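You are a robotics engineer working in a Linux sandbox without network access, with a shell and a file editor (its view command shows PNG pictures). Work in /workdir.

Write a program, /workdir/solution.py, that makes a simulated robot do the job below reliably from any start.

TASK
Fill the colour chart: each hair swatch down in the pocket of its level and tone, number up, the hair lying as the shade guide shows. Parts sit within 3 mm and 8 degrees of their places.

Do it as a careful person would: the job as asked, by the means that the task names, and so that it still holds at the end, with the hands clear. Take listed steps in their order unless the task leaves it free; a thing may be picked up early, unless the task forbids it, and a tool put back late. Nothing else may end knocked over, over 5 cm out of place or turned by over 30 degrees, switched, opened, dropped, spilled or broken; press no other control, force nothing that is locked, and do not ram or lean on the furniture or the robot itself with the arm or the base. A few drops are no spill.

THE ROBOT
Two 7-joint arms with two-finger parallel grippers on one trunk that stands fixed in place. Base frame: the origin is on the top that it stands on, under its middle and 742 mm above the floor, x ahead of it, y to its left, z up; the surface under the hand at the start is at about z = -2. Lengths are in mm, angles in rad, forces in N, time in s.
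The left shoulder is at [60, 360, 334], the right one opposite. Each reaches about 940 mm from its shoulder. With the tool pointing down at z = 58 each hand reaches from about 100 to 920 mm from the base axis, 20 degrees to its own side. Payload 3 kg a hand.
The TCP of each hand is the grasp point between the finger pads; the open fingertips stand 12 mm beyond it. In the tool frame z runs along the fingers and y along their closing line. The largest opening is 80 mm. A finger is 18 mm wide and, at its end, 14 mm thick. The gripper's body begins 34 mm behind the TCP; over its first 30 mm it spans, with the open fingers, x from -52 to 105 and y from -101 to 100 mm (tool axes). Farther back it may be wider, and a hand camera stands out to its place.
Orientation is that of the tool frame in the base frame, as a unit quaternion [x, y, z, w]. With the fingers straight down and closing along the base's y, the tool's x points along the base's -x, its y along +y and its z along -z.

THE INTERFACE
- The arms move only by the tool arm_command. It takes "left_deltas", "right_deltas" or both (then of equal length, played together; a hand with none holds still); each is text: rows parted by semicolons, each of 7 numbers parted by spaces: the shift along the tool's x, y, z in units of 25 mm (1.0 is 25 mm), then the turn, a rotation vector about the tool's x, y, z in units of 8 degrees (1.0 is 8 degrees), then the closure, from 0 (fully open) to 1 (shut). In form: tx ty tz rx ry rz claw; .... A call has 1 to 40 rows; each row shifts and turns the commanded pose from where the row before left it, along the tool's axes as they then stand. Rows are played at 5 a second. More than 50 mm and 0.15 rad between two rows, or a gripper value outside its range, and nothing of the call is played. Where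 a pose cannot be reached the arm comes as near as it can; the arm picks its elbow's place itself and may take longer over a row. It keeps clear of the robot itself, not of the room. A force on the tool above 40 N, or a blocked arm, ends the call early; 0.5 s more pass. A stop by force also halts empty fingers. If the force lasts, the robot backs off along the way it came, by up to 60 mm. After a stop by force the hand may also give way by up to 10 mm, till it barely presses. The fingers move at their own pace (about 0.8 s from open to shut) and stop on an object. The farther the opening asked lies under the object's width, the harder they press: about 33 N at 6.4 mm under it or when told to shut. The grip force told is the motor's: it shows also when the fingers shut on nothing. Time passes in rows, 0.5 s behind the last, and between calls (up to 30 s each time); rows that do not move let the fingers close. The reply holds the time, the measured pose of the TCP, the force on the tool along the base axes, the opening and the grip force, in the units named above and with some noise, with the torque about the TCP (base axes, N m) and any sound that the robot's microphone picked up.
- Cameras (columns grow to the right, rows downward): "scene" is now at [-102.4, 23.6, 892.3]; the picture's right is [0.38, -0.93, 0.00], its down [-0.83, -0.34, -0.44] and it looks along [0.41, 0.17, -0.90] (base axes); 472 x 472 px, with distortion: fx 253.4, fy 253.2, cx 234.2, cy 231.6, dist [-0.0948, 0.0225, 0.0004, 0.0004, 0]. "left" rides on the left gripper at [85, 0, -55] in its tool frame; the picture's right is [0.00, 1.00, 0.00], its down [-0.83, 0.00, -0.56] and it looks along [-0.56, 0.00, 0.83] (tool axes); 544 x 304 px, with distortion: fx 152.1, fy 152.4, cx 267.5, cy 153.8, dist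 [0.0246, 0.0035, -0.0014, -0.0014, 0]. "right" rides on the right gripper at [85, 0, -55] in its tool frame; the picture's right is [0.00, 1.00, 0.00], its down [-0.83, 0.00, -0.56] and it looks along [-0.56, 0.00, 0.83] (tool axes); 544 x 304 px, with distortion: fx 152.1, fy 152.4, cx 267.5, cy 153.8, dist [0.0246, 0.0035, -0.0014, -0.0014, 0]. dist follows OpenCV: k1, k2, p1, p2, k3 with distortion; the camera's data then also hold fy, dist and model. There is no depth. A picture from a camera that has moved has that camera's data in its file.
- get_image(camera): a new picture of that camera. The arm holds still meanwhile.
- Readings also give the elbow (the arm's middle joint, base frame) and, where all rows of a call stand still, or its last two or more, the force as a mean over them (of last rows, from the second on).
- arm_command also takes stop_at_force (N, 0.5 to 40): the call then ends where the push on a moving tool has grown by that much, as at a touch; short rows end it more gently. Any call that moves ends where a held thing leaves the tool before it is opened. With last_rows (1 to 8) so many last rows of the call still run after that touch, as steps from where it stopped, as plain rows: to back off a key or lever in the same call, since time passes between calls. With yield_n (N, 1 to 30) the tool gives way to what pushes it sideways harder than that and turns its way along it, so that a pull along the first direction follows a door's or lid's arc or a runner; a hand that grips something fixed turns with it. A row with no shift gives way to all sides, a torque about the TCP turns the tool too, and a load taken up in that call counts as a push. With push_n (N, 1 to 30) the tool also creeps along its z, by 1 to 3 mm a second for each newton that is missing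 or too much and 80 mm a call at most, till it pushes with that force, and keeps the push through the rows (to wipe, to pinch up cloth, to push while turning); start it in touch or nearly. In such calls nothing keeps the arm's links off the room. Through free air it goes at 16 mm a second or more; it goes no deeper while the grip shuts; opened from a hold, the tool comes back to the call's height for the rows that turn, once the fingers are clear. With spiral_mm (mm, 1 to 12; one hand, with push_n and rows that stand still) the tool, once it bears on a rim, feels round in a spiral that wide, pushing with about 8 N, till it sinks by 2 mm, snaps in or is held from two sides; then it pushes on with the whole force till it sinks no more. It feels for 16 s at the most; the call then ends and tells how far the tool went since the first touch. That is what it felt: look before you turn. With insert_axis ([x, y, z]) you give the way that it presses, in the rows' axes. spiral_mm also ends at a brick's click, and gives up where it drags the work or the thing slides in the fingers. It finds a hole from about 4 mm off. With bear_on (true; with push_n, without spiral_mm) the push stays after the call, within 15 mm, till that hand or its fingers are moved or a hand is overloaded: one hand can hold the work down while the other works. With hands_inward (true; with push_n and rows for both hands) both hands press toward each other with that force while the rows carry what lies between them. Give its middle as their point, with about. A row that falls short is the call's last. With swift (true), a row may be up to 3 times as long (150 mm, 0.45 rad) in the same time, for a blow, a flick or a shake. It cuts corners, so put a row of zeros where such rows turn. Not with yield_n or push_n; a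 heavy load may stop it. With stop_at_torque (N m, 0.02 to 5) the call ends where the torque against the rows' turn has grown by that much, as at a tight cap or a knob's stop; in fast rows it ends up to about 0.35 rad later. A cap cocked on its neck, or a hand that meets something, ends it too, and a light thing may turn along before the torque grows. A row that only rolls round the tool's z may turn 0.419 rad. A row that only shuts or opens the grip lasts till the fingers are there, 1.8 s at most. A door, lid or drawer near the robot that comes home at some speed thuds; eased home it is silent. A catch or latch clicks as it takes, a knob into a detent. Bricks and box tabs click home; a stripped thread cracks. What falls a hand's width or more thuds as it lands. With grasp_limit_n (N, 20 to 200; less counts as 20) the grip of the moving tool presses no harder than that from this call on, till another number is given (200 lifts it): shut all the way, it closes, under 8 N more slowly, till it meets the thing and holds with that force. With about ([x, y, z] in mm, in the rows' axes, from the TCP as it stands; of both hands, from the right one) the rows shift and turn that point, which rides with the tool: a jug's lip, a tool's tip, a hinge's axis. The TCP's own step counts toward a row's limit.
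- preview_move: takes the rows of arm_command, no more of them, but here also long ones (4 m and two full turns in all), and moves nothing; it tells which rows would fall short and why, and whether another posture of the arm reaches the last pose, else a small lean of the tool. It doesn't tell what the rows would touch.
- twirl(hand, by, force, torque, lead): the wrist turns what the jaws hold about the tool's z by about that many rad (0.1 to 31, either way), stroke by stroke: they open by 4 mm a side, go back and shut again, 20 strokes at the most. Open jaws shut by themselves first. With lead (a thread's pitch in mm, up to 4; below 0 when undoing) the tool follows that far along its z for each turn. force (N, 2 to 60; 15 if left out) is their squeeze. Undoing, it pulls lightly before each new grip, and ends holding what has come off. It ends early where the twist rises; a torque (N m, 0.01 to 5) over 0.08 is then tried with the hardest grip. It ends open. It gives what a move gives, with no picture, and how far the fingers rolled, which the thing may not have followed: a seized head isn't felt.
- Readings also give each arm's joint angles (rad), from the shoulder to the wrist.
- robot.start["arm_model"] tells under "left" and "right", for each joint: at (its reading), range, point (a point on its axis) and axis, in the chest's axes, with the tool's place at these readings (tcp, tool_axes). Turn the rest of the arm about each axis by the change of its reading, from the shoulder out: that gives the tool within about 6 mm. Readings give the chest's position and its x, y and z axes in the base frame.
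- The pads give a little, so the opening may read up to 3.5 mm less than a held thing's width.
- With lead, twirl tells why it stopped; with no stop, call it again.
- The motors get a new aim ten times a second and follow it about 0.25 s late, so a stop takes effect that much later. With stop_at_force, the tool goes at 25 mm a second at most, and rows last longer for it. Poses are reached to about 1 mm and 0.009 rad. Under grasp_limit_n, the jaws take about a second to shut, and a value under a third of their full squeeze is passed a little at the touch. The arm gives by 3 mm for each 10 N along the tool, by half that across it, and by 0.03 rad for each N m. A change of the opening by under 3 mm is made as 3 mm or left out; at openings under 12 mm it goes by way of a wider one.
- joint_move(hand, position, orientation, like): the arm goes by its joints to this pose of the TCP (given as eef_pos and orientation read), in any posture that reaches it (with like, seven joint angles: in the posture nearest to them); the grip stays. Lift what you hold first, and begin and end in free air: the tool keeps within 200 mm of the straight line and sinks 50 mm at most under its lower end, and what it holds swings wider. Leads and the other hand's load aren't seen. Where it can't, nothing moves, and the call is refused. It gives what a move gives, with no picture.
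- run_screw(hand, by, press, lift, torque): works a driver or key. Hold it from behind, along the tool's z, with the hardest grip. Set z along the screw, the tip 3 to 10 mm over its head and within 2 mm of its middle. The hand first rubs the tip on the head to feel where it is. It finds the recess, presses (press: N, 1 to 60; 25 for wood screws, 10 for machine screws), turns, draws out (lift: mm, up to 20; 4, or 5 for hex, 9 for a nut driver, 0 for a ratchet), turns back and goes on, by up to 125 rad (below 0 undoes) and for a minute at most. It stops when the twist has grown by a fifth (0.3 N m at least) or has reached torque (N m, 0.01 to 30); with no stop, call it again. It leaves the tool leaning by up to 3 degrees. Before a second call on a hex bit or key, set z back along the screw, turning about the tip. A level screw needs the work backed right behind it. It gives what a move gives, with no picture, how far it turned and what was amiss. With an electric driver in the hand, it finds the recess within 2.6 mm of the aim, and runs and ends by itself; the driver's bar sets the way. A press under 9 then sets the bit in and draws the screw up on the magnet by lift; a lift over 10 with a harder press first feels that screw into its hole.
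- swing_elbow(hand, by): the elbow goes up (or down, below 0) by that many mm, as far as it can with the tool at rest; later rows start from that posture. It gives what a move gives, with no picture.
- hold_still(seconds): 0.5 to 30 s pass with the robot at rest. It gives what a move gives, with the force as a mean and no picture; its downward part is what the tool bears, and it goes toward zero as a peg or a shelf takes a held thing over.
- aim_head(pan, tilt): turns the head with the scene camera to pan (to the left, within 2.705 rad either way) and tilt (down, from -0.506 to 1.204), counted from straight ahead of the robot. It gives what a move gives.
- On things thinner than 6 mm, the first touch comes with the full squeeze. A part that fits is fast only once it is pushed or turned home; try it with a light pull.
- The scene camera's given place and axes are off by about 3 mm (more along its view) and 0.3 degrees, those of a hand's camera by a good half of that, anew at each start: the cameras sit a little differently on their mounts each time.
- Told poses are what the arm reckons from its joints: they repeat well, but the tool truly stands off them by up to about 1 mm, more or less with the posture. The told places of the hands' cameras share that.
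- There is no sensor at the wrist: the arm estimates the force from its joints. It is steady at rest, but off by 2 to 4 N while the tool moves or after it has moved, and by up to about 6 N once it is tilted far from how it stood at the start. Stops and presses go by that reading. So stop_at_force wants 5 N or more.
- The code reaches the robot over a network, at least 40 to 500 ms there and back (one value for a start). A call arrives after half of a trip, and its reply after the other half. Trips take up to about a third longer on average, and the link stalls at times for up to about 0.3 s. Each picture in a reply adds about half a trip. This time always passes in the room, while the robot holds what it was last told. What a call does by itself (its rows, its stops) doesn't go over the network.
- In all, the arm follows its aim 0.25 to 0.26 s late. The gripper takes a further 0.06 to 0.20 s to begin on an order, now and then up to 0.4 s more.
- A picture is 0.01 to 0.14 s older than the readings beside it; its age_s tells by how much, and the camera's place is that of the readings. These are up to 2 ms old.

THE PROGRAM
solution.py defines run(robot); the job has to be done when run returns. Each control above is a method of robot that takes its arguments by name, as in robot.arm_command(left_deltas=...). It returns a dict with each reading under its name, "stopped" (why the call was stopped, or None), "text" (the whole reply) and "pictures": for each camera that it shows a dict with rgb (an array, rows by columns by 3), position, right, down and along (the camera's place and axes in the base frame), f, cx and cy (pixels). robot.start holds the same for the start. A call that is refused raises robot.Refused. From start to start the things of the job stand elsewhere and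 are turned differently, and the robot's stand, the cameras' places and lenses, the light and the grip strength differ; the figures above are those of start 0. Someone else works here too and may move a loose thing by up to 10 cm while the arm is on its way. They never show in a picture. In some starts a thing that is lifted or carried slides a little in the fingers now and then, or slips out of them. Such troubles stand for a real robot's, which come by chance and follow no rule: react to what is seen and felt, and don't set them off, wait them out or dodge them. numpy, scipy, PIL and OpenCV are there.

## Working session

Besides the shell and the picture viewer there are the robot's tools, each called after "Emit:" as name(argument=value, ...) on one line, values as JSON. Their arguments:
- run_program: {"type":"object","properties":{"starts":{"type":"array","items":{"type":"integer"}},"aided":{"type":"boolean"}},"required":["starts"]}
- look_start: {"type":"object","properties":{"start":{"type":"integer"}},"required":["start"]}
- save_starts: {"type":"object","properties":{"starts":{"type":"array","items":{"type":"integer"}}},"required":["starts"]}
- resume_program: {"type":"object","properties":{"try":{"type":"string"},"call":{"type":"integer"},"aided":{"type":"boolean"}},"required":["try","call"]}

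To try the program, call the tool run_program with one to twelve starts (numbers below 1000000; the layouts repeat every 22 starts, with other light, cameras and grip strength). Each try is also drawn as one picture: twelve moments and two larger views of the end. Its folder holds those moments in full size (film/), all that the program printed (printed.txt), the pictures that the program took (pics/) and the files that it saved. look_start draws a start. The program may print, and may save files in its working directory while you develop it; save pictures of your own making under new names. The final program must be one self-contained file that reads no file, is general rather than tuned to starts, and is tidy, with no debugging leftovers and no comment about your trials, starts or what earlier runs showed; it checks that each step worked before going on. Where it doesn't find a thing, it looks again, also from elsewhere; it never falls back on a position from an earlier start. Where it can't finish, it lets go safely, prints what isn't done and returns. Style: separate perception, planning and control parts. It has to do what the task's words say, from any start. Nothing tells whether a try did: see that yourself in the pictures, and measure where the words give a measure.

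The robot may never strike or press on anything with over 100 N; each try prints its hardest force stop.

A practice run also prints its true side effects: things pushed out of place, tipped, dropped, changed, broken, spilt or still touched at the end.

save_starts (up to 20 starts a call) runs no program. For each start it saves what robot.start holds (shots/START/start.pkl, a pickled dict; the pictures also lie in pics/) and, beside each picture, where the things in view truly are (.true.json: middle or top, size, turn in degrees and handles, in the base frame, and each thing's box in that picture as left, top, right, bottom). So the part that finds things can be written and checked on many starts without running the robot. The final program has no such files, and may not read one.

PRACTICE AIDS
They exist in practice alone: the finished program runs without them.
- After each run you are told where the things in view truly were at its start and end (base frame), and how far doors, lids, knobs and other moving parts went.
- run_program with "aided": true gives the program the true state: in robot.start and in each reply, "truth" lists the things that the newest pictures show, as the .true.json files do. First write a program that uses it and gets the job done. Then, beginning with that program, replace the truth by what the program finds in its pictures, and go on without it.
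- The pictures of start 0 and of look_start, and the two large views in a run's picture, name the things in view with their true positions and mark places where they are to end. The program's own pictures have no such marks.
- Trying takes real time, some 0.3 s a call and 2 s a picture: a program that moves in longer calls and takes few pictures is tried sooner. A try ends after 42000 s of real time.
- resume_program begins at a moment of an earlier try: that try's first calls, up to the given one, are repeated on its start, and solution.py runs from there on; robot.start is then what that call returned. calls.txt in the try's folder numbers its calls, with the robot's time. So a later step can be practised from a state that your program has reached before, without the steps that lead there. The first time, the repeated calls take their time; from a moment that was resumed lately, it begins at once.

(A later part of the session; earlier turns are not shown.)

```bash
cd /workdir/dev; wc -l src/*; cat src/a_geometry.py; cat src/e_job.py
```

```text
   210 src/a_geometry.py
   703 src/b_perception.py
   718 src/c_planning.py
   158 src/d_control.py
   383 src/e_job.py
  2172 total
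"""Fill the colour chart: every hair swatch into the pocket of its level and tone.

Parts of this file: geometry, perception, planning, control and the job itself.
Poses are 4 x 4 matrices in the base frame; lengths are in mm and angles in rad.
Table, chart, guide and swatch frames have x to the right of their print, y away from
the reader and z up. A swatch's origin is under the middle of its block, and its
hair points along -y.
"""
import collections
import contextlib
import functools
import itertools
from dataclasses import dataclass, replace

import cv2
import numpy as np
from scipy import ndimage
from scipy.optimize import least_squares, linear_sum_assignment
from scipy.sparse.csgraph import dijkstra
from scipy.spatial.transform import Rotation

# ----------------------------------------------------------------------------
# Geometry
# ----------------------------------------------------------------------------

HANDS = ("left", "right")
LEVELS = ("4", "6", "8", "10")
TONES = (".1", ".3", ".4", ".6")
SHADES = tuple(level + tone for tone in TONES for level in LEVELS)

BLOCK_WIDTH, BLOCK_DEPTH, BLOCK_HEIGHT = 20.0, 16.0, 18.0
BLOCK_BOX = ((-10, -8, 0), (10, 8, BLOCK_HEIGHT))
HAIR_BOX = ((-12.5, -48, 0), (12.5, -8, 14))
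SWATCH_BOX = ((-10, -46, 0), (10, 8, BLOCK_HEIGHT))
BLOCK_MIDDLE = np.array([0, 0, BLOCK_HEIGHT / 2])
# Elliptic sections of the hair: y, height of the middle, half width and half thickness.
HAIR_SECTIONS = np.array([(-9, 11, 7, 3), (-18, 10.5, 8.8, 2.8), (-27, 8.5, 10.5, 2.4), (-36, 6, 11.7, 2), (-45, 3, 12.3, 1.4)])

BOARD_HEIGHT, RIM_HEIGHT = 10.0, 5.0
COLUMN_X = 46.0 * np.array([-1.5, -0.5, 0.5, 1.5])
ROW_Y = 69.0 * np.array([1.5, 0.5, -0.5, -1.5])
BOARD_BOX = ((-148.5, -181, 0), (104, 122.5, BOARD_HEIGHT))
TABS_BOX = ((-167, -26, 0), (122, -4, 5))

GUIDE_WIDTH, GUIDE_DEPTH, GUIDE_HEIGHT = 420.0, 193.0, 265.0
GUIDE_BOX = ((-GUIDE_WIDTH / 2, 0, 0), (GUIDE_WIDTH / 2, GUIDE_DEPTH, GUIDE_HEIGHT))

SIDE_GAP, DESK_CLUTTER = 35.0, 250.0

FINGERTIP = 12.4
FULL_OPENING = 80.0
CAMERA_PLACE = (85.0, 0.0, -55.0)
ARM_PLATES = (((-110, 255, -15), (165, 465, 0)), ((-110, -465, -15), (165, -255, 0)))
POST_FOOT_BOX = ((-55, -55, 0), (55, 55, 55))
POST_PLATE = ((-120, -28, 87), (87, 28, 105))

UP = np.array([0.0, 0.0, 1.0])


def other_hand(hand):
    return HANDS[1 - HANDS.index(hand)]


def pose_of(position=(0, 0, 0), turn=(0, 0, 0)):
    """Pose from a position and a rotation vector; both may be stacks."""
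    position, turn = np.broadcast_arrays(np.asarray(position, float), np.asarray(turn, float))
    stack = position.shape[:-1]
    pose = np.zeros(stack + (4, 4))
    pose[..., :3, :3] = Rotation.from_rotvec(turn.reshape(-1, 3).copy()).as_matrix().reshape(stack + (3, 3))
    pose[..., :3, 3] = position
    pose[..., 3, 3] = 1
    return pose


def shift(x=0.0, y=0.0, z=0.0):
    return pose_of((x, y, z))


def level_pose(x, y, z, yaw):
    x, y, z, yaw = np.broadcast_arrays(x, y, z, yaw)
    return pose_of(np.stack([x, y, z], -1), yaw[..., None] * UP)


def moved(pose, by):
    """The pose shifted along the base axes."""
    return pose_of(by) @ pose


def inverse(pose):
    return np.linalg.inv(pose)


def place_of(pose):
    return pose[..., :3, 3]


def yaw_of(pose):
    return np.arctan2(pose[1, 0] - pose[0, 1], pose[0, 0] + pose[1, 1])


def tilt_of(pose):
    return np.arccos(np.clip(pose[..., 2, 2], -1, 1))


def transform(pose, points):
    """Points (n, 3) of a frame, or of a stack of frames, in the frame above."""
    return np.asarray(points, float) @ np.swapaxes(pose[..., :3, :3], -1, -2) + pose[..., None, :3, 3]


def turn_between(a, b):
    """Rotation vector, in a's axes, that turns pose a into pose b."""
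    return Rotation.from_matrix(a[:3, :3].T @ b[:3, :3]).as_rotvec()


def straight_line(start, goal, step):
    """Evenly spaced poses after the start, up to the goal."""
    way, turn = place_of(goal) - place_of(start), turn_between(start, goal)
    shares = np.linspace(0, 1, int(max(length(way) / step, length(turn) / 0.1)) + 2)[1:, None]
    return moved(start @ pose_of(turn=shares * turn), shares * way)


def length(vectors):
    return np.linalg.norm(vectors, axis=-1)


def unit(vectors):
    return vectors / (length(vectors)[..., None] + 1e-9)


def wrapped(angle):
    return (angle + np.pi) % (2 * np.pi) - np.pi


def grid(*axes):
    """All combinations of the given values, one to a row."""
    return np.stack(np.meshgrid(*axes, indexing="ij"), -1).reshape(-1, len(axes)).astype(float)


def span(reach, step):
    """Values from -reach to reach that include zero."""
    return step * np.arange(-int(reach / step + 1e-6), int(reach / step + 1e-6) + 1)


def corners(box, margin=0.0):
    return grid(*zip(np.subtract(box[0], margin), np.add(box[1], margin)))


def box_distance(points, box):
    """Signed distance of points from an axis-parallel box."""
    beyond = np.maximum(np.subtract(box[0], points), np.subtract(points, box[1]))
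    return length(np.maximum(beyond, 0)) + np.minimum(beyond.max(-1), 0)


def block_middle(pose):
    return transform(pose, [BLOCK_MIDDLE])[..., 0, :]


def levelled(pose):
    """Pose of a level swatch that has its block and its length where this one has them."""
    along = pose[:2, 1] if abs(pose[2, 1]) < 0.85 else pose[:2, 0]
    return level_pose(*block_middle(pose) - BLOCK_MIDDLE, np.arctan2(-along[0], along[1]))


@dataclass
class Table:
    """The table top's middle and half sizes. Walls stand behind it and to its left."""

    pose: np.ndarray
    half: np.ndarray

    def margins(self, points):
        """How far points lie inside the left, far, right and near edges."""
        x, y, _ = np.moveaxis(transform(inverse(self.pose), points), -1, 0)
        return np.array([self.half[0] + x, self.half[1] - y, self.half[0] - x, self.half[1] + y])

    def edge_distance(self, points):
        return self.margins(points).min(0)

    def wall_distance(self, points):
        """Distance from the walls and from whatever stands on the desk to the right."""
        left, far, right, _ = self.margins(points)
        return np.minimum.reduce([left + SIDE_GAP, far, np.maximum(right + 2 * SIDE_GAP, points[..., 2] - DESK_CLUTTER)])


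@dataclass
class Chart:
    """The chart's pose (origin on the table, under the pockets' middle) and its headings."""

    pose: np.ndarray
    levels: tuple = LEVELS
    tones: tuple = TONES

    @property
    def table(self):
        return self.pose[2, 3]

    def seat(self, shade):
        """Where a swatch belongs, in the chart's frame."""
        level, tone = shade[:-2], shade[-2:]
        return shift(COLUMN_X[self.levels.index(level)], ROW_Y[self.tones.index(tone)], BOARD_HEIGHT)

    def pocket(self, shade):
        return self.pose @ self.seat(shade)

    def floor(self, points):
        """Height of the board or the table under each point."""
        local = transform(inverse(self.pose), points) * (1, 1, 0)
        return self.table + BOARD_HEIGHT * (box_distance(local + UP, BOARD_BOX) < 0)


# ----------------------------------------------------------------------------
# The job
# ----------------------------------------------------------------------------

MOST_ROUNDS = 6
MOST_HANDLINGS = 16
CLOSE_LOOK, WIDE_LOOK = 65.0, 160.0


class Job:
    """Finds the chart and the swatches and puts them in one by one, checking each step."""

    def __init__(self, robot):
        self.robot = robot
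        readings = dict(robot.start)
        chest = pose_of(readings["chest position"], Rotation.from_matrix(np.transpose(readings["chest axes"])).as_rotvec())
        self.arms = {name: Arm(readings["arm_model"][name], chest) for name in HANDS}
        self.hands = {name: Hand(robot, name, readings) for name in HANDS}
        self.scene = self.planner = None
        self.active = None
        self.held = None
        self.handlings = collections.Counter()

    # Getting about

    def go(self, name, goal, beyond=()):
        """Take a hand to a pose by a clear route, provided that it can go on to the poses beyond."""
        if self.active not in (None, name):
            self.park()
        hand = self.hands[name]
        room = self.planner.room(name, other_joints=self.hands[other_hand(name)].joints)
        ways = routes(room, hand.tool, hand.joints, goal, max(hand.width, hand.opening), self.held)
        for route, postures in itertools.islice(ways, 3):
            tools = np.array([*route, *beyond])
            postures = np.vstack([postures[:-1], room.arm.solve(tools[len(route) - 1:])[0]])
            self.mind_elbow(hand, room, tools, postures)
            if hand.can_follow(tools[1:]):
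                break
        else:
            raise Setback("there is no clear way")
        self.active = name
        while len(tools) > len(beyond) + 1:
            count = np.clip(safe_stretch(room, hand.joints, tools, postures), 1, len(tools) - len(beyond) - 1)
            if not hand.travel(tools[1:count + 1]):
                raise Setback("the arm was stopped on its way")
            tools, postures = tools[count:], postures[count:]
            self.mind_elbow(hand, room, tools, postures)

    @staticmethod
    def mind_elbow(hand, room, tools, postures):
        if safe_stretch(room, hand.joints, tools, postures) < len(tools) - 1:
            hand.take_posture(postures[0])

    def park(self, name=None):
        """Bring a hand, by default the working one, to its rest."""
        name = name or self.active
        if name is not None:
            self.go(name, self.planner.rests[name])
            self.hands[name].take_posture(self.planner.rest_joints[name])
            self.active = None

    # Looking

    def picture(self, name):
        view = self.hands[name].look() if name in HANDS else View(self.robot.get_image(camera=name)["pictures"][name])
        view.hide_balls(POST_BALLS)
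        for hand, arm in self.arms.items():
            view.hide_balls(np.vstack([arm.hull(self.hands[hand].joints) + (0, 0, 0, 10), arm.foot]))
        return view

    def overviews(self):
        yield View(self.robot.start["pictures"]["scene"])
        for pan in (0.0, 0.5, -0.5):
            self.robot.aim_head(pan=pan, tilt=1.1)
            yield self.picture("scene")

    def take_in(self, view):
        """Find the table, the chart and its guide in an overview; tells whether they show."""
        pose = self.scene.chart.pose if self.scene else find_chart_outline(view)
        guide = None if pose is None else find_guide(view, Chart(pose))
        if guide is not None:
            chart = self.scene.chart if self.scene else Chart(pose)
            self.scene = Scene(find_table(view, chart), chart, guide)
            self.planner = Planner(self.arms, self.scene)
        return guide is not None

    def find_scene(self):
        for view in self.overviews():
            self.scene = None
            if self.take_in(view):
                for name in HANDS:
                    self.park(name)
                if any([self.study_chart(name) for name in HANDS]) and self.take_in(view):
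                    return
        raise Setback("the chart and its guide weren't found")

    def study_chart(self, name):
        """Locate the chart exactly, read which pocket takes which shade and learn how this hand's camera sits."""
        hand, views = self.hands[name], []
        hand.mount = np.eye(4)
        first = Hand(self.robot, name, self.robot.start)
        hand.mount = find_camera_mount([View(self.robot.start["pictures"][name]), hand.look()], [first.tool, hand.tool])
        for tool in self.planner.chart_outlooks():
            with contextlib.suppress(Setback):
                self.go(name, tool)
                views.append(self.picture(name))
                chart = read_chart(views, self.scene.chart.pose)
                if chart is not None:
                    hand.blur = find_blur(views[-1], chart)
                    lean, chart.pose = find_camera_lean(views[-1], hand.tool, chart)
                    hand.mount = hand.mount @ lean
                    self.scene.chart = chart
                    return True
        return False

    def look_at(self, point, height=CLOSE_LOOK, earlier=()):
        """A picture of a place from nearby, if there is a way there, and the swatches whose numbers it shows."""
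        point = np.r_[point[:2], self.scene.chart.floor([point]) + BLOCK_HEIGHT]
        tools = {name: hand.tool for name, hand in self.hands.items()}
        for name, tool in self.planner.outlooks(point, height, tools, earlier):
            with contextlib.suppress(Setback):
                self.go(name, tool)
                view = self.picture(name)
                return view, self.scene.note(view, point, 170)
        return None, []

    def inspect(self, point):
        """While a swatch is lacking, look at a place from several sides, also for one that doesn't lie number up."""
        views = []
        for _ in range(4):
            if self.scene.lacking():
                views += filter(None, self.look_at(point, CLOSE_LOOK + 10, views)[:1])
        if self.scene.lacking() and len(views) > 2:
            self.scene.note_shape(views, point)

    def recheck(self, swatches):
        """Look at each of these swatches again, and forget those that aren't there."""
        while swatches:
            first, place = swatches[0], block_middle(swatches[0].pose)
            seen = self.look_at(place)[1] if first.shade else []
            if first not in seen:
                self.scene.forget(first)
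                self.inspect(place)
            swatches = [swatch for swatch in swatches[1:] if swatch not in seen]

    def follow_up(self, spots, look):
        """While swatches are lacking, look at the spots that no known one explains, the nearest first."""
        scene = self.scene
        while scene.lacking():
            spots = [spot for spot in spots if not scene.near(spot, 20)]
            if not spots:
                return
            here = place_of(self.hands[self.active].tool if self.active else scene.chart.pose)
            nearest = min(spots, key=lambda spot: length(spot - here))
            look(nearest)
            spots = [spot for spot in spots if length(spot - nearest) > 30]

    def search_near(self, point):
        """Look on the table round a place for lacking swatches; gives the wide picture, if one was taken."""
        view = self.look_at(point, WIDE_LOOK)[0] if self.scene.lacking() else None
        if view:
            whole, partial = ([spot for spot in spots if length(spot - point) < 250] for spots in self.scene.spots(view))
            for look, spots in itertools.product((self.look_at, self.inspect), (whole, partial)):
                self.follow_up(spots, look)
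        return view

    def search(self):
        """Look for lacking swatches where something shows from afar, then on the chart, then where little shows."""
        scene = self.scene
        self.park()
        views = [self.picture(name) for name in ("scene", *HANDS)]
        whole, partial = (sum(spots, []) for spots in zip(*map(scene.spots, views)))
        for spots, look in ((whole, self.look_at), (partial, self.look_at), (whole, self.inspect)):
            self.follow_up(spots, look)
        on_chart = transform(scene.chart.pose, grid((-105, -22, 61), (-140, -66, 8, 82), [0]))
        tried = []
        for point in on_chart:
            if scene.lacking():
                tried.append(scene.least_seen(views, tried))
                views += filter(None, [self.search_near(tried[-1])])
                self.inspect(point)

    def trace(self, swatch, name):
        """See where a swatch that this hand has just moved has come to lie."""
        expected, swatch.sharpness = swatch.pose, 0.0
        seen = self.scene.note(self.picture(name), block_middle(expected), 30)
        if swatch not in seen or not swatch.lies_at(expected, 2.5, TILTED):
            self.recheck([swatch])
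            self.search_near(block_middle(expected))

    # Handling

    def hover(self, move, beyond=()):
        """Stand over the swatch and see exactly where it lies."""
        hand, swatch, planned = self.hands[move.hand], move.swatch, replace(move.swatch)
        hand.opening = move.grasp.opening
        tool = swatch.pose @ move.grasp.tool
        views = []
        for stand in self.planner.stands_over(move) if swatch.shade else ():
            self.go(move.hand, stand, [moved(tool, LIFT * UP), tool, *beyond])
            view = self.picture(move.hand)
            if swatch in self.scene.note(view, place_of(swatch.pose), 30 if views else 120):
                views.append(view)
            elif legible(view, swatch.pose, 0.05):
                views = []
        if not views:
            views = [self.confirm(swatch)] if swatch.shade else []
            self.go(move.hand, moved(tool, LIFT * UP), [tool, *beyond])
        if views:
            swatch.pose = locate_swatch(views, swatch)
        change = levelled(swatch.pose) @ inverse(levelled(planned.pose))
        if swatch.shade != planned.shade or swatch.level < planned.level or not planned.lies_at(change @ planned.pose, 7, 0.15):
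            raise Setback(f"{swatch} isn't as it was thought to be")
        swatch.pose = change @ planned.pose

    def confirm(self, swatch):
        """A picture that shows the swatch where it is believed to lie."""
        view, seen = self.look_at(place_of(swatch.pose))
        if swatch not in seen:
            self.scene.forget(swatch)
            raise Setback(f"{swatch} isn't where it was thought to be")
        return view

    def reach_down(self, move):
        hand, swatch = self.hands[move.hand], move.swatch
        tool = swatch.pose @ move.grasp.tool
        if self.planner.room(move.hand, swatch).finger_slack(tool[None], hand.opening)[0] < -FINGER_MARGIN:
            raise Setback(f"there is no room for the fingers at {swatch}")
        if not hand.reach_down(tool):
            raise Setback(f"the fingers met something at {swatch}")

    def pick(self, move):
        hand, swatch = self.hands[move.hand], move.swatch
        self.reach_down(move)
        hand.grip(0, LIGHT_GRIP if move.grasp.turn else FULL_GRIP)
        if not hand.holds(move.grasp):
            hand.grip(max(move.grasp.opening, min(hand.width + RELEASE_GAP, FULL_OPENING)))
            raise Setback(f"the fingers missed {swatch}")
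        self.held = squeezed(inverse(hand.tool) @ swatch.pose, move.grasp)
        self.scene.forget(swatch)
        hand.rise(LIFT)
        self.check_hold(move)

    def check_hold(self, move):
        if not self.hands[move.hand].holds(move.grasp):
            raise Setback(f"{move.swatch} has slipped")

    def release(self, move, pose, opening, height):
        """Let go of the held swatch, which is then to lie at the pose, rise clear of it and look."""
        hand, swatch = self.hands[move.hand], move.swatch
        hand.grip(opening)
        self.held, swatch.pose = None, pose
        self.scene.swatches.append(swatch)
        hand.rise(height)
        self.trace(swatch, move.hand)

    def insert(self, move):
        scene, hand, shade = self.scene, self.hands[move.hand], move.swatch.shade
        self.hover(move)
        if scene.seated(move.swatch):
            return
        self.pick(move)
        height = LIFT - BOARD_HEIGHT
        for _ in range(2):
            tool = move.target @ inverse(self.held)
            self.go(move.hand, moved(tool, height * UP), [tool])
            self.check_hold(move)
            view = self.picture(move.hand)
            self.held = find_held(view, hand.tool, self.held, shade)
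            view.hide_swatch(hand.tool @ self.held)
            pocket = locate_pocket(view, scene.chart, shade, scene.filled())
            if hand.seat(pocket @ inverse(self.held), move.grasp):
                self.release(move, pocket, BLOCK_WIDTH + RELEASE_GAP, height)
                break
            hand.rise(height)
            self.check_hold(move)
        if shade not in scene.filled():
            raise Setback(f"{move.swatch} didn't go into its pocket")

    def relay(self, move):
        self.hover(move)
        self.pick(move)
        self.lay_down(move)

    def lay_down(self, move):
        hand, tool = self.hands[move.hand], move.target @ inverse(self.held)
        self.go(move.hand, moved(tool, LIFT * UP), [tool])
        hand.touch_down(tool, 4 if move.swatch.level else 10)
        self.release(move, move.target, max(move.grasp.opening, hand.width + RELEASE_GAP), LIFT)

    def slide(self, move):
        hand, swatch = self.hands[move.hand], move.swatch
        way = place_of(move.target) - place_of(swatch.pose)
        self.hover(move, [move.target @ move.grasp.tool])
        start = swatch.pose
        if move.kind != "drag":
            self.reach_down(move)
        elif not hand.touch_down(start @ move.grasp.tool, 4):
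            raise Setback(f"the finger missed {swatch}")
        before = place_of(hand.tool)
        {"tug": hand.tug, "push": hand.push, "drag": hand.drag}[move.kind](way)
        swatch.pose = moved(start, (place_of(hand.tool) - before) * (1, 1, 0))
        hand.rise(LIFT)
        self.trace(swatch, move.hand)
        if any(other.lies_at(start, 15, 0.3) for other in self.scene.swatches):
            raise Setback(f"{swatch} hardly moved")

    def recover(self, move):
        """After a setback: get clear, lay down what is still held, and see how things lie where it happened."""
        scene, hand = self.scene, self.hands[move.hand]
        hand.rise(max(0, scene.chart.table + FINGERTIP + LIFT - hand.aim[2, 3]))
        place = block_middle(move.swatch.pose if self.held is None else hand.tool @ self.held)
        if self.held is None or hand.width > 3:
            self.planner.note_failure(move)
        if self.held is not None:
            self.empty_hand(move, place)
        self.recheck(scene.near(place, 30))
        self.inspect(place)
        self.search_near(place)

    def empty_hand(self, move, place):
        hand = self.hands[move.hand]
        if hand.width > 3:
            for way in self.planner.lay_downs(move.hand, move.swatch, move.grasp, place)[:30:3]:
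                with contextlib.suppress(Setback):
                    if self.held is not None and hand.width > 3:
                        self.lay_down(way)
        self.let_go()

    def let_go(self):
        """Set down right here whatever is still held."""
        if self.held is not None and self.hands[self.active].width > 3:
            hand = self.hands[self.active]
            hand.move(moved(hand.aim, (self.scene.chart.table + FINGERTIP - hand.aim[2, 3]) * UP), 2.5)
            hand.grip(min(hand.width + RELEASE_GAP, FULL_OPENING))
            hand.rise(LIFT)
        self.held = None

    # The whole

    def survey(self):
        """Bring what is known up to date."""
        self.recheck(list(self.scene.swatches))
        if self.scene.lacking():
            self.search()

    def work_off(self):
        """Handle the swatches for as long as there is a way to and none gets lost."""
        scene = self.scene
        lacking = scene.lacking()
        while scene.lacking() <= lacking:
            self.recheck(scene.doubles())
            swatches = [swatch for swatch in scene.swatches if self.handlings[swatch.shade] < MOST_HANDLINGS]
            move = self.planner.next_move(swatches, self.active)
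            if move.kind is None:
                return
            self.handlings[move.swatch.shade] += 1
            try:
                {"insert": self.insert, "relay": self.relay}.get(move.kind, self.slide)(move)
            except Setback as setback:
                print(f"Setback: {setback}.")
                self.recover(move)

    def fill_chart(self):
        self.find_scene()
        self.survey()
        for _ in range(MOST_ROUNDS):
            if self.undone():
                self.work_off()
                self.survey()

    def undone(self):
        return [shade for shade in SHADES if not self.scene or shade not in self.scene.filled()]


def run(robot):
    job = Job(robot)
    for step in (job.fill_chart, job.let_go, job.park):
        try:
            step()
        except (Setback, robot.Refused) as trouble:
            print(f"Stopped: {trouble}.")
    print(f"Not in their pockets: {', '.join(job.undone())}." if job.undone() else "All swatches are in their pockets.")
```

```bash
cd /workdir/dev; cat src/c_planning.py | head -400
```

```text
# ----------------------------------------------------------------------------
# Planning
# ----------------------------------------------------------------------------

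LIFT = 42.0
ROW_LENGTH, ROW_TURN = 36.0, 0.14
RELEASE_GAP = 8.0
EASY, HARD = 4.0, 20.0
RELAY_COST, FAILURE_COST, CHANGE_COST = 2.0, 2.5, 1.5
SLIDE_COSTS = {"tug": 5.0, "push": 6.0, "drag": 11.0}
RUN_UP, LONGEST_SLIDE = 3.5, 90
TURN_PITCHES = np.radians((-27, 44))
MOST_STRAY = 130.0
JOINT_MARGIN = 0.06
ROBOT_MARGIN = 16.0
GUIDE_MARGIN = 9.0
BODY_MARGIN = 4.0
FINGER_MARGIN = 1.0
NEIGHBOURHOOD = 45.0
HAND_BOXES = (
    ((-22, -102, -115), (22, 102, -33)),
    ((77, -16, -78), (107, 16, -46)),
    ((20, -6, -97), (80, 6, -62)),
    ((-55, -17, -79), (-22, 17, -41)),
)


def pointing_down(heading, lean=(0, 0, 0)):
    """Tool orientation with the camera side toward a heading, then leaned about the base axes."""
    return pose_of(turn=lean) @ level_pose(0, 0, 0, heading) @ pose_of(turn=(np.pi, 0, 0))


def heading_and_lean(tools):
    axis = np.cross(-UP, tools[..., :3, 2])
    lean = unit(axis) * np.arctan2(length(axis), -tools[..., 2, 2])[..., None]
    upright = pose_of(turn=-lean) @ tools
    return np.arctan2(upright[..., 1, 0], upright[..., 0, 0]), lean


def finger_boxes(opening):
    boxes = []
    for side in (-1, 1):
        for half, near, far, z0, z1 in ((9, 0, 14, -6, FINGERTIP), (10, 4, 21, -18, -6), (11, 10, 27, -34, -18)):
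            y0, y1 = sorted((side * (opening / 2 + near), side * (opening / 2 + far)))
            boxes.append(((-half, y0, z0), (half, y1, z1)))
    return boxes


class Arm:
    """Kinematics of one arm, and balls that cover its links."""

    def __init__(self, model, chest):
        self.zero = np.array(model["at"])
        self.low, self.high = np.array(model["range"]).T + np.array([[JOINT_MARGIN], [-JOINT_MARGIN]])
        self.points = transform(chest, model["point"])
        self.axes = unit(np.array(model["axis"]) @ chest[:3, :3].T)
        turn = Rotation.from_matrix(np.array(model["tool_axes"]).T).as_rotvec()
        self.tool_at_zero = chest @ pose_of(model["tcp"], turn)
        self.shoulder = self.points[0]
        self.sense = np.sign(self.axes[0, 2])
        self.twists = np.zeros((7, 4, 4))
        self.twists[:, :3, :3] = np.cross(np.eye(3), self.axes[:, None])
        self.twists[:, :3, 3] = np.cross(self.points, self.axes)
        self.links, self.centres, self.radii = (np.array(column) for column in zip(*self.link_balls()))
        foot = [(0, 0, z, 79) for z in range(15, 300, 30)] + [(-85, 0, 20, 62), (-45, -25, 5, 57), (-45, 25, 5, 57)]
        self.foot = np.array(foot) + (*self.shoulder[:2], 0, 0)

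    def link_balls(self):
        _, shoulder, upper, elbow, wrist, _, flange = self.points
        forearm = self.sense * self.axes[4]
        aside = self.sense * self.axes[5]
        back = -self.tool_at_zero[:3, 2]
        balls = [(1, shoulder + d * self.axes[1], 60) for d in (-70, 0, 70)]
        balls += [(1, shoulder + share * (upper - shoulder), 60) for share in (0.3, 0.55, 0.8)]
        balls += [(3, elbow + d * self.axes[3], 60) for d in (-55, 55)]
        balls += [(4, wrist - d * forearm, 58) for d in (330, 270, 210)]
        balls += [(4, wrist - d * forearm + 75 * aside, 40) for d in (140, 70)]
        balls += [(4, wrist + d * aside, 55) for d in (0, 75)]
        balls += [(5, flange + d * back, 48) for d in (40, 70, 105, 145)]
        return balls

    def motions(self, joints):
        """How each link has moved from the model's posture, for a stack of postures."""
        angles = (joints - self.zero)[..., None, None]
        steps = np.eye(4) + np.sin(angles) * self.twists + (1 - np.cos(angles)) * (self.twists @ self.twists)
        return np.stack(list(itertools.accumulate(np.moveaxis(steps, -3, 0), np.matmul)), -3)

    def tool(self, joints):
        return self.motions(joints)[..., -1, :, :] @ self.tool_at_zero

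    def balls(self, joints):
        return transform(self.motions(joints)[..., self.links, :, :], self.centres[:, None])[..., 0, :]

    def hull(self, joints):
        """Balls (x, y, z, radius) round the links and the gripper."""
        gripper = transform(self.tool(joints), [(0, -65, -70), (0, 65, -70), (65, 0, -70), (0, 0, -35)])
        return np.vstack([with_radius(self.balls(joints), self.radii), with_radius(gripper, 55)])

    def bearing(self, tools):
        reach = place_of(tools) - self.shoulder
        return np.arctan2(reach[..., 1], reach[..., 0])

    def wound_heading(self, tool, joints):
        """The tool's heading, counted on through the turns that the last joint has made."""
        expected = self.bearing(tool) + np.pi - self.sense * joints[6]
        return expected + wrapped(heading_and_lean(tool)[0] - expected)

    def solve(self, tools, headings=None):
        """Postures with the elbow up for a stack of tool poses, and which of them reach."""
        bearing = self.bearing(tools)
        joints = np.tile([0, 0.3, 0, 2.2, 0, np.pi - 2.5, 0], (len(tools), 1))
        joints[:, 0] = self.sense * bearing
        if headings is None:
            middle = (self.low[6] + self.high[6]) / 2
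            joints[:, 6] = middle + wrapped(self.sense * (bearing + np.pi - heading_and_lean(tools)[0]) - middle)
        else:
            joints[:, 6] = self.sense * (bearing + np.pi - headings)
        for pull in [0.4] * 16 + [0.0] * 8:
            joints, error = self.approach(joints, tools, pull)
        return joints, error < 0.004

    def approach(self, joints, tools, pull=0.0):
        """One least-squares step toward the tool poses, with a pull toward the usual posture."""
        scale = 300.0
        motions = self.motions(joints)
        now = motions[:, -1] @ self.tool_at_zero
        turn = Rotation.from_matrix(tools[:, :3, :3] @ now[:, :3, :3].transpose(0, 2, 1)).as_rotvec()
        error = np.hstack([(place_of(tools) - place_of(now)) / scale, turn])
        axes = (motions[..., :3, :3] @ self.axes[..., None])[..., 0]
        levers = place_of(now)[:, None] - transform(motions, self.points[:, None])[:, :, 0]
        columns = np.concatenate([np.cross(axes, levers) / scale, axes], -1)
        jacobian = columns.transpose(0, 2, 1)
        wish = -pull * joints * (0, 0, 1, 0, 0.5, 0, 0)
        wish += 2 * pull * (np.clip(joints, self.low + 0.15, self.high - 0.15) - joints)
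        missing = error[..., None] - jacobian @ wish[..., None]
        step = wish + (columns @ np.linalg.solve(jacobian @ columns + 1e-3 * np.eye(6), missing))[..., 0]
        return np.clip(joints + step / np.maximum(1, length(step) / 0.6)[:, None], self.low, self.high), length(error)

    def track(self, joints, tools):
        """The postures along a path when the joints move as little as they can, as the robot's do."""
        postures = [joints[None]]
        for tool in np.repeat(tools, 2, 0):
            postures.append(self.approach(postures[-1], tool[None])[0])
        return np.vstack(postures[2::2])

    def strain(self, joints):
        """How awkward postures are: 0 for an easy one."""
        near_limit = np.maximum(0, 0.25 - np.minimum(joints - self.low, self.high - joints)).sum(-1)
        stretched = np.maximum(0, 1.0 - joints[..., 3])
        return 4 * near_limit + 2 * stretched + 0.7 * abs(joints[..., 2]) + 0.4 * abs(joints[..., 4])

    def rest_poses(self):
        """High over the arm's own side, out of the other arm's way and of the scene camera's view."""
        bearings = self.sense * np.arange(-0.1, 0.9, 0.1)
        return moved(level_pose(0, 0, 0, bearings) @ moved(pointing_down(np.pi), (310, 0, 160)), self.shoulder)


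def swatch_points(count):
    """Points on the block and a little over the hair, with so many along each edge."""
    shares = np.linspace(-1, 1, count)
    block = grid(10 * shares, 8 * shares, (0, BLOCK_HEIGHT))
    side, y = grid(shares, np.linspace(-48, -8, 2 * count - 2, endpoint=False)).T
    hair = [side * np.interp(y, (-48, -38, -8), (12.5, 12, 7)), y, np.interp(y, (-48, -38, -8), (6, 10, 14.5))]
    return np.vstack([block, np.column_stack(hair)])


def hair_surface():
    y, z, wide, thick = HAIR_SECTIONS.T
    return np.vstack([np.column_stack([wide * np.cos(a), y, z + thick * np.sin(a)]) for a in np.arange(12) * np.pi / 6])


SWATCH_POINTS, HAIR_SURFACE = swatch_points(3), hair_surface()
RIM_POINTS = grid((-14, 0, 14), (-12, 0, 12), [RIM_HEIGHT - FINGER_MARGIN])
POST_BALLS = np.array([(20 - 0.2 * max(z, 100), 0, z, 25) for z in range(60, 900, 20)])
POST_FOOT = np.array([(48 * np.cos(a), 48 * np.sin(a), z, 15) for a in np.arange(-2, 2.1, 0.25) for z in (10, 40)])


def with_radius(points, radius):
    return np.column_stack([points, np.broadcast_to(radius, len(points))])


class Room:
    """What one arm has to keep clear of."""

    def __init__(self, arm, other_arm, other_joints, scene, swatches):
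        chart, guide = scene.chart, scene.guide
        self.arm, self.table, self.chart, self.guide = arm, scene.table, chart, guide
        self.robot = np.vstack([POST_BALLS, other_arm.foot, other_arm.hull(other_joints)]) + (0, 0, 0, ROBOT_MARGIN)
        self.own_foot = arm.foot + (0, 0, 0, ROBOT_MARGIN)
        self.feet = np.vstack([arm.foot, other_arm.foot]) + (0, 0, 0, ROBOT_MARGIN + BODY_MARGIN)
        slope = np.linspace(0, 1, 24)[:, None] * (0, GUIDE_DEPTH, GUIDE_HEIGHT)
        half = np.array([GUIDE_WIDTH / 2, 0, 0])
        edges = np.vstack([slope - half, slope + half, slope[-1] + np.linspace(-1, 1, 30)[:, None] * half])
        low = [transform(pose, SWATCH_POINTS) for pose in swatches]
        low += [transform(chart.pocket(shade), RIM_POINTS) for shade in SHADES]
        self.things = np.vstack([with_radius(transform(guide, edges), GUIDE_MARGIN), with_radius(np.vstack(low), 0), POST_FOOT])

    def tall_distance(self, points):
        """Distance from the shade guide and the walls."""
        x, y, z = np.moveaxis(transform(inverse(self.guide), points), -1, 0)
        face = (z * GUIDE_DEPTH - y * GUIDE_HEIGHT) / np.hypot(GUIDE_DEPTH, GUIDE_HEIGHT)
        guide = np.maximum.reduce([face, abs(x) - GUIDE_WIDTH / 2, z - GUIDE_HEIGHT]) - GUIDE_MARGIN
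        return np.minimum(guide, self.table.wall_distance(points))

    def fixture_distance(self, points):
        on_chart = transform(inverse(self.chart.pose), points)
        return np.minimum.reduce([box_distance(on_chart, BOARD_BOX), box_distance(on_chart, TABS_BOX), self.tall_distance(points)])

    def surface_distance(self, points):
        return np.minimum(self.fixture_distance(points), points[..., 2] - self.chart.table + FINGER_MARGIN)

    def ground_slack(self, swatches):
        """Free table round swatches that lie at these poses."""
        points = transform(swatches, SWATCH_POINTS * (1, 1, 0) + UP)
        low = self.things[self.things[:, 2] < self.chart.table + 30]
        things = (length(points[..., None, :2] - low[:, :2]) - low[:, 3]).min(-1)
        edge = self.table.edge_distance(points) - 40
        return np.minimum.reduce([things, self.fixture_distance(points), edge]).min(-1)

    def open_ground(self):
        """Places on the table, before the robot, that are far from everything tall."""
        points = transform(self.chart.pose, grid(span(440, 20), span(320, 20), [1]))
        robot = np.vstack([self.robot, self.own_foot, POST_FOOT])
        robot = robot[robot[:, 2] < 100]
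        space = np.minimum((length(points[:, None, :2] - robot[:, :2]) - robot[:, 3]).min(1), self.tall_distance(points))
        return points[(space > 110) & (self.fixture_distance(points) > 30) & (self.chart.floor(points) == self.chart.table) & (points[:, 0] > 150)]

    def box_slack(self, frames, boxes, balls, reach):
        """Least gap between boxes that ride on the frames and the room."""
        places = place_of(frames)
        balls = balls[box_distance(balls[:, :3], (places.min(0), places.max(0))) < reach + balls[:, 3]]
        local = transform(inverse(frames), balls[:, :3])
        gaps = [(box_distance(local, box) - balls[:, 3]).min(-1, initial=99) for box in boxes]
        outer = np.vstack([corners(box) for box in boxes])
        return np.minimum.reduce(gaps + [self.surface_distance(transform(frames, outer)).min(-1)])

    def finger_slack(self, tools, opening):
        return self.box_slack(tools, finger_boxes(opening), np.vstack([self.things, self.feet]), 100) - FINGER_MARGIN

    def load_slack(self, swatches):
        return self.box_slack(swatches, (BLOCK_BOX, HAIR_BOX), self.things, 70) - BODY_MARGIN

    def body_slack(self, tools, joints):
        """Room to spare for the gripper's body and the arm's links."""
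        arm = self.arm
        hand = self.box_slack(tools, HAND_BOXES, np.vstack([self.things, self.robot, self.own_foot]), 190) - BODY_MARGIN
        balls = arm.balls(joints)
        upper, wrist, moving = arm.links <= 1, arm.links >= 4, slice(3, None)
        local = transform(inverse(tools), balls[:, upper])
        gaps = [box_distance(local, box) - arm.radii[upper] - ROBOT_MARGIN for box in HAND_BOXES]
        gaps += [self.tall_distance(balls[:, moving]) - arm.radii[moving] - 10]
        gaps += [(length(balls[:, moving, None] - self.robot[:, :3]) - self.robot[:, 3]).min(-1) - arm.radii[moving]]
        gaps += [(length(balls[:, wrist, None] - self.own_foot[:, :3]) - self.own_foot[:, 3]).min(-1) - arm.radii[wrist]]
        return np.minimum(hand, np.hstack(gaps).min(-1))

    def intrusion(self, tools):
        """How far the gripper comes into the space of the post's plate."""
        plate = grid(np.linspace(20, POST_PLATE[1][0], 5), np.linspace(POST_PLATE[0][1], POST_PLATE[1][1], 5), (87, 105))
        local = transform(inverse(tools), plate)
        inside = np.minimum.reduce([box_distance(local, box) for box in HAND_BOXES]) < BODY_MARGIN
        return (inside * (POST_PLATE[1][0] + 10 - plate[:, 0])).max(-1)

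    def judge(self, tools, opening):
        """Cost of standing at each tool pose: infinite where the arm can't."""
        costs = np.full(len(tools), np.inf)
        fingers = self.finger_slack(tools, opening)
        able = np.flatnonzero(fingers > 0)
        if len(able):
            joints, reached = self.arm.solve(tools[able])
            body = self.body_slack(tools[able], joints)
            cost = self.arm.strain(joints) + np.maximum(0, 15 - body) / 8 + self.intrusion(tools[able]) / 2
            costs[able] = np.where(reached & (body > 0), cost, np.inf)
        return costs


@dataclass(eq=False)
class Grasp:
    """The tool's pose in a swatch's frame, the width it meets there and the opening to come with.

    turn is how far the tool pitches before it lets go again.
    """

    tool: np.ndarray
    width: float
    opening: float
    cost: float
    tolerance: float = 2.0
    turn: float = 0.0


def tip_over(point, heading, pitch, depth):
    """Tool pose whose fingers reach down to a point's height, their middle over it at a depth from the tips."""
    height = depth * np.cos(pitch) + 9 * abs(np.sin(pitch))
    return pose_of(point + height * UP) @ pointing_down(heading) @ pose_of(turn=(0, pitch, 0)) @ shift(z=depth - FINGERTIP)


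def block_grasp(pitch, heading, clearance=RIM_HEIGHT + 1.5, aside=0.0):
    """The fingers on two faces of the block, their tips at a clearance over its base; the angles are in degrees."""
    tool = tip_over(clearance * UP, np.radians(heading), np.radians(pitch), FINGERTIP - 3) @ shift(aside)
    cost = abs(pitch) / 19 + 0.5 * (heading > 0) + 0.3 * (clearance - RIM_HEIGHT - 1.5) + abs(aside) / 5
    return Grasp(tool, BLOCK_WIDTH if heading % 180 else BLOCK_DEPTH, BLOCK_WIDTH + 12, cost)


GRASPS = [block_grasp(*angles) for angles in grid((0, -12, 12, -24, 20, -33), (-90, 90))]
SPARE_GRASPS = [block_grasp(*values) for values in np.vstack([
    grid([0], (-90, 0, 90, 180), (6.5, 11.5, 14.5), (0, -7, 7)),
    grid((-12, 12, -24, 20, 32, 44), (0, 180), [14.5], [0]),
    grid((32, 44), (-90, 90), [6.5], [0]),
])]


def gap_to(tool, points, boxes):
    """Least distance of points from boxes that ride on the tool."""
    return min(box_distance(transform(inverse(tool), points), box).min() for box in boxes)


def fitting(grasps):
    """Those of the grasps that keep the swatch out of the palm and its hair from under the fingers."""
    return [grasp for grasp in grasps
            if gap_to(grasp.tool, SWATCH_POINTS, HAND_BOXES) > 3 and gap_to(grasp.tool, HAIR_SURFACE, finger_boxes(grasp.width)) > 0]


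def carrying_grasps(pose, grasps):
    """These grasps, made from above for a swatch that lies any way up."""
    frame = inverse(pose) @ levelled(pose)
    tolerance = 2 if tilt_of(pose) < TILTED else 5
    return [replace(grasp, tool=frame @ grasp.tool, tolerance=tolerance) for grasp in grasps]


def turning_grasps(pose, floor):
    """Grasps along an overturned swatch's length, with which a swing of the wrist rolls it toward number up.

    One that lies on its side is taken by its ends; upside down, its block stands free over the hair.
    """
    local = inverse(moved(levelled(pose), (floor - levelled(pose)[2, 3]) * UP)) @ pose
    if tilt_of(pose) > np.pi - OVERTURNED:
        point, width, opening = np.array([0, -2, 10.5]), BLOCK_DEPTH, BLOCK_DEPTH + 18
    else:
        ends = transform(local, SWATCH_POINTS)[:, 1]
        point = np.array([transform(local, [(0, -20, 6)])[0, 0], (ends.min() + ends.max()) / 2, 4])
        width, opening = np.ptp(ends), np.ptp(ends) + 12
    grasps = [Grasp(inverse(local) @ tip_over(point, heading, first, 5), width, opening, abs(first), 5, last - first)
              for heading in (0, np.pi) for first, last in itertools.permutations(TURN_PITCHES)]
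    return [grasp for grasp in grasps if tilt_of(turned(pose, grasp)) < tilt_of(pose) - 0.6]


def rested(poses, height):
    """Swatch poses raised or lowered until they touch a surface."""
    lowest = transform(poses, np.vstack([corners(BLOCK_BOX), HAIR_SURFACE]))[..., 2].min(-1)
    return moved(poses, (height - lowest)[..., None] * UP)


def turned(pose, grasp):
    """How a swatch lies, in its levelled frame, when the grasp lets go of it."""
    pose = pose @ grasp.tool @ pose_of(turn=(0, grasp.turn, 0)) @ inverse(grasp.tool)
    return inverse(levelled(pose)) @ pose


def finger_offsets(opening):
    return (-opening / 2 - 6, opening / 2 + 6) if opening else (0,)


@functools.cache
def tuggers():
    """Ways to pinch a swatch by its block or the root of its hair, to draw it over the table."""
    ways = np.vstack([
        grid((0, -8, -15, -21), (0, -15, -26, 20, 32, 44), (-90, 90), (0, -20, 20)),
        grid([0], (-15, -26, 32, 45), (-90, 90), (-35, 35)),
        grid([-29], (32, 45), [90], (0, -20, 20)),
    ])
    grasps = []
    for y, pitch, flank, slant in ways:
        tool = tip_over(np.array([0, y, 2.5]), *np.radians((flank + slant, pitch)), 4)
        if gap_to(tool, SWATCH_POINTS, HAND_BOXES) > 3:
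            grasps.append(Grasp(tool, BLOCK_WIDTH, BLOCK_WIDTH + 20, (abs(pitch) + abs(slant) - y) / 30))
    return grasps


@functools.cache
def pushers(direction, opening):
    """Ways to set the shut fingers, or one of the open ones, behind a swatch to push it in a direction of its frame."""
    ahead = np.array([np.cos(direction), np.sin(direction), 0])
    outline = np.vstack([swatch_points(5) * (1, 1, share) for share in (0.3, 1)])
    angles = np.radians(grid((0, -15, -26, 20, 35, 45), (-90, 90), (0, -25, 25)))
    against_hair_tip = ahead[1] > 0.85
    grasps = []
    for side, (pitch, flank, slant) in itertools.product(finger_offsets(opening), () if against_hair_tip else angles):
        tool = tip_over(np.array([0, -10, 3.5]), direction + flank + slant, pitch, 6.4) @ shift(y=side)
        tools = moved(tool, -np.arange(15, 90, 1.5)[:, None] * ahead)
        local = transform(inverse(tools), outline)
        clear = np.min([box_distance(local, box).min(1) for box in finger_boxes(opening)], 0) > RUN_UP
        grasps += [Grasp(tool, 0, opening, 2 * abs(pitch) + abs(slant) + 0.5 * (opening > 0)) for tool in tools[clear][:1]]
    return grasps


@functools.cache
def draggers(opening):
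    """Ways to press a fingertip on the root of a swatch's hair, where it can be drawn along without tipping."""
    angles = np.radians(grid(range(0, 360, 15), (0, -20, -33, 30, 44, 52)))
    block = grid(span(10, 2), span(8, 2), [BLOCK_HEIGHT + 3])
```

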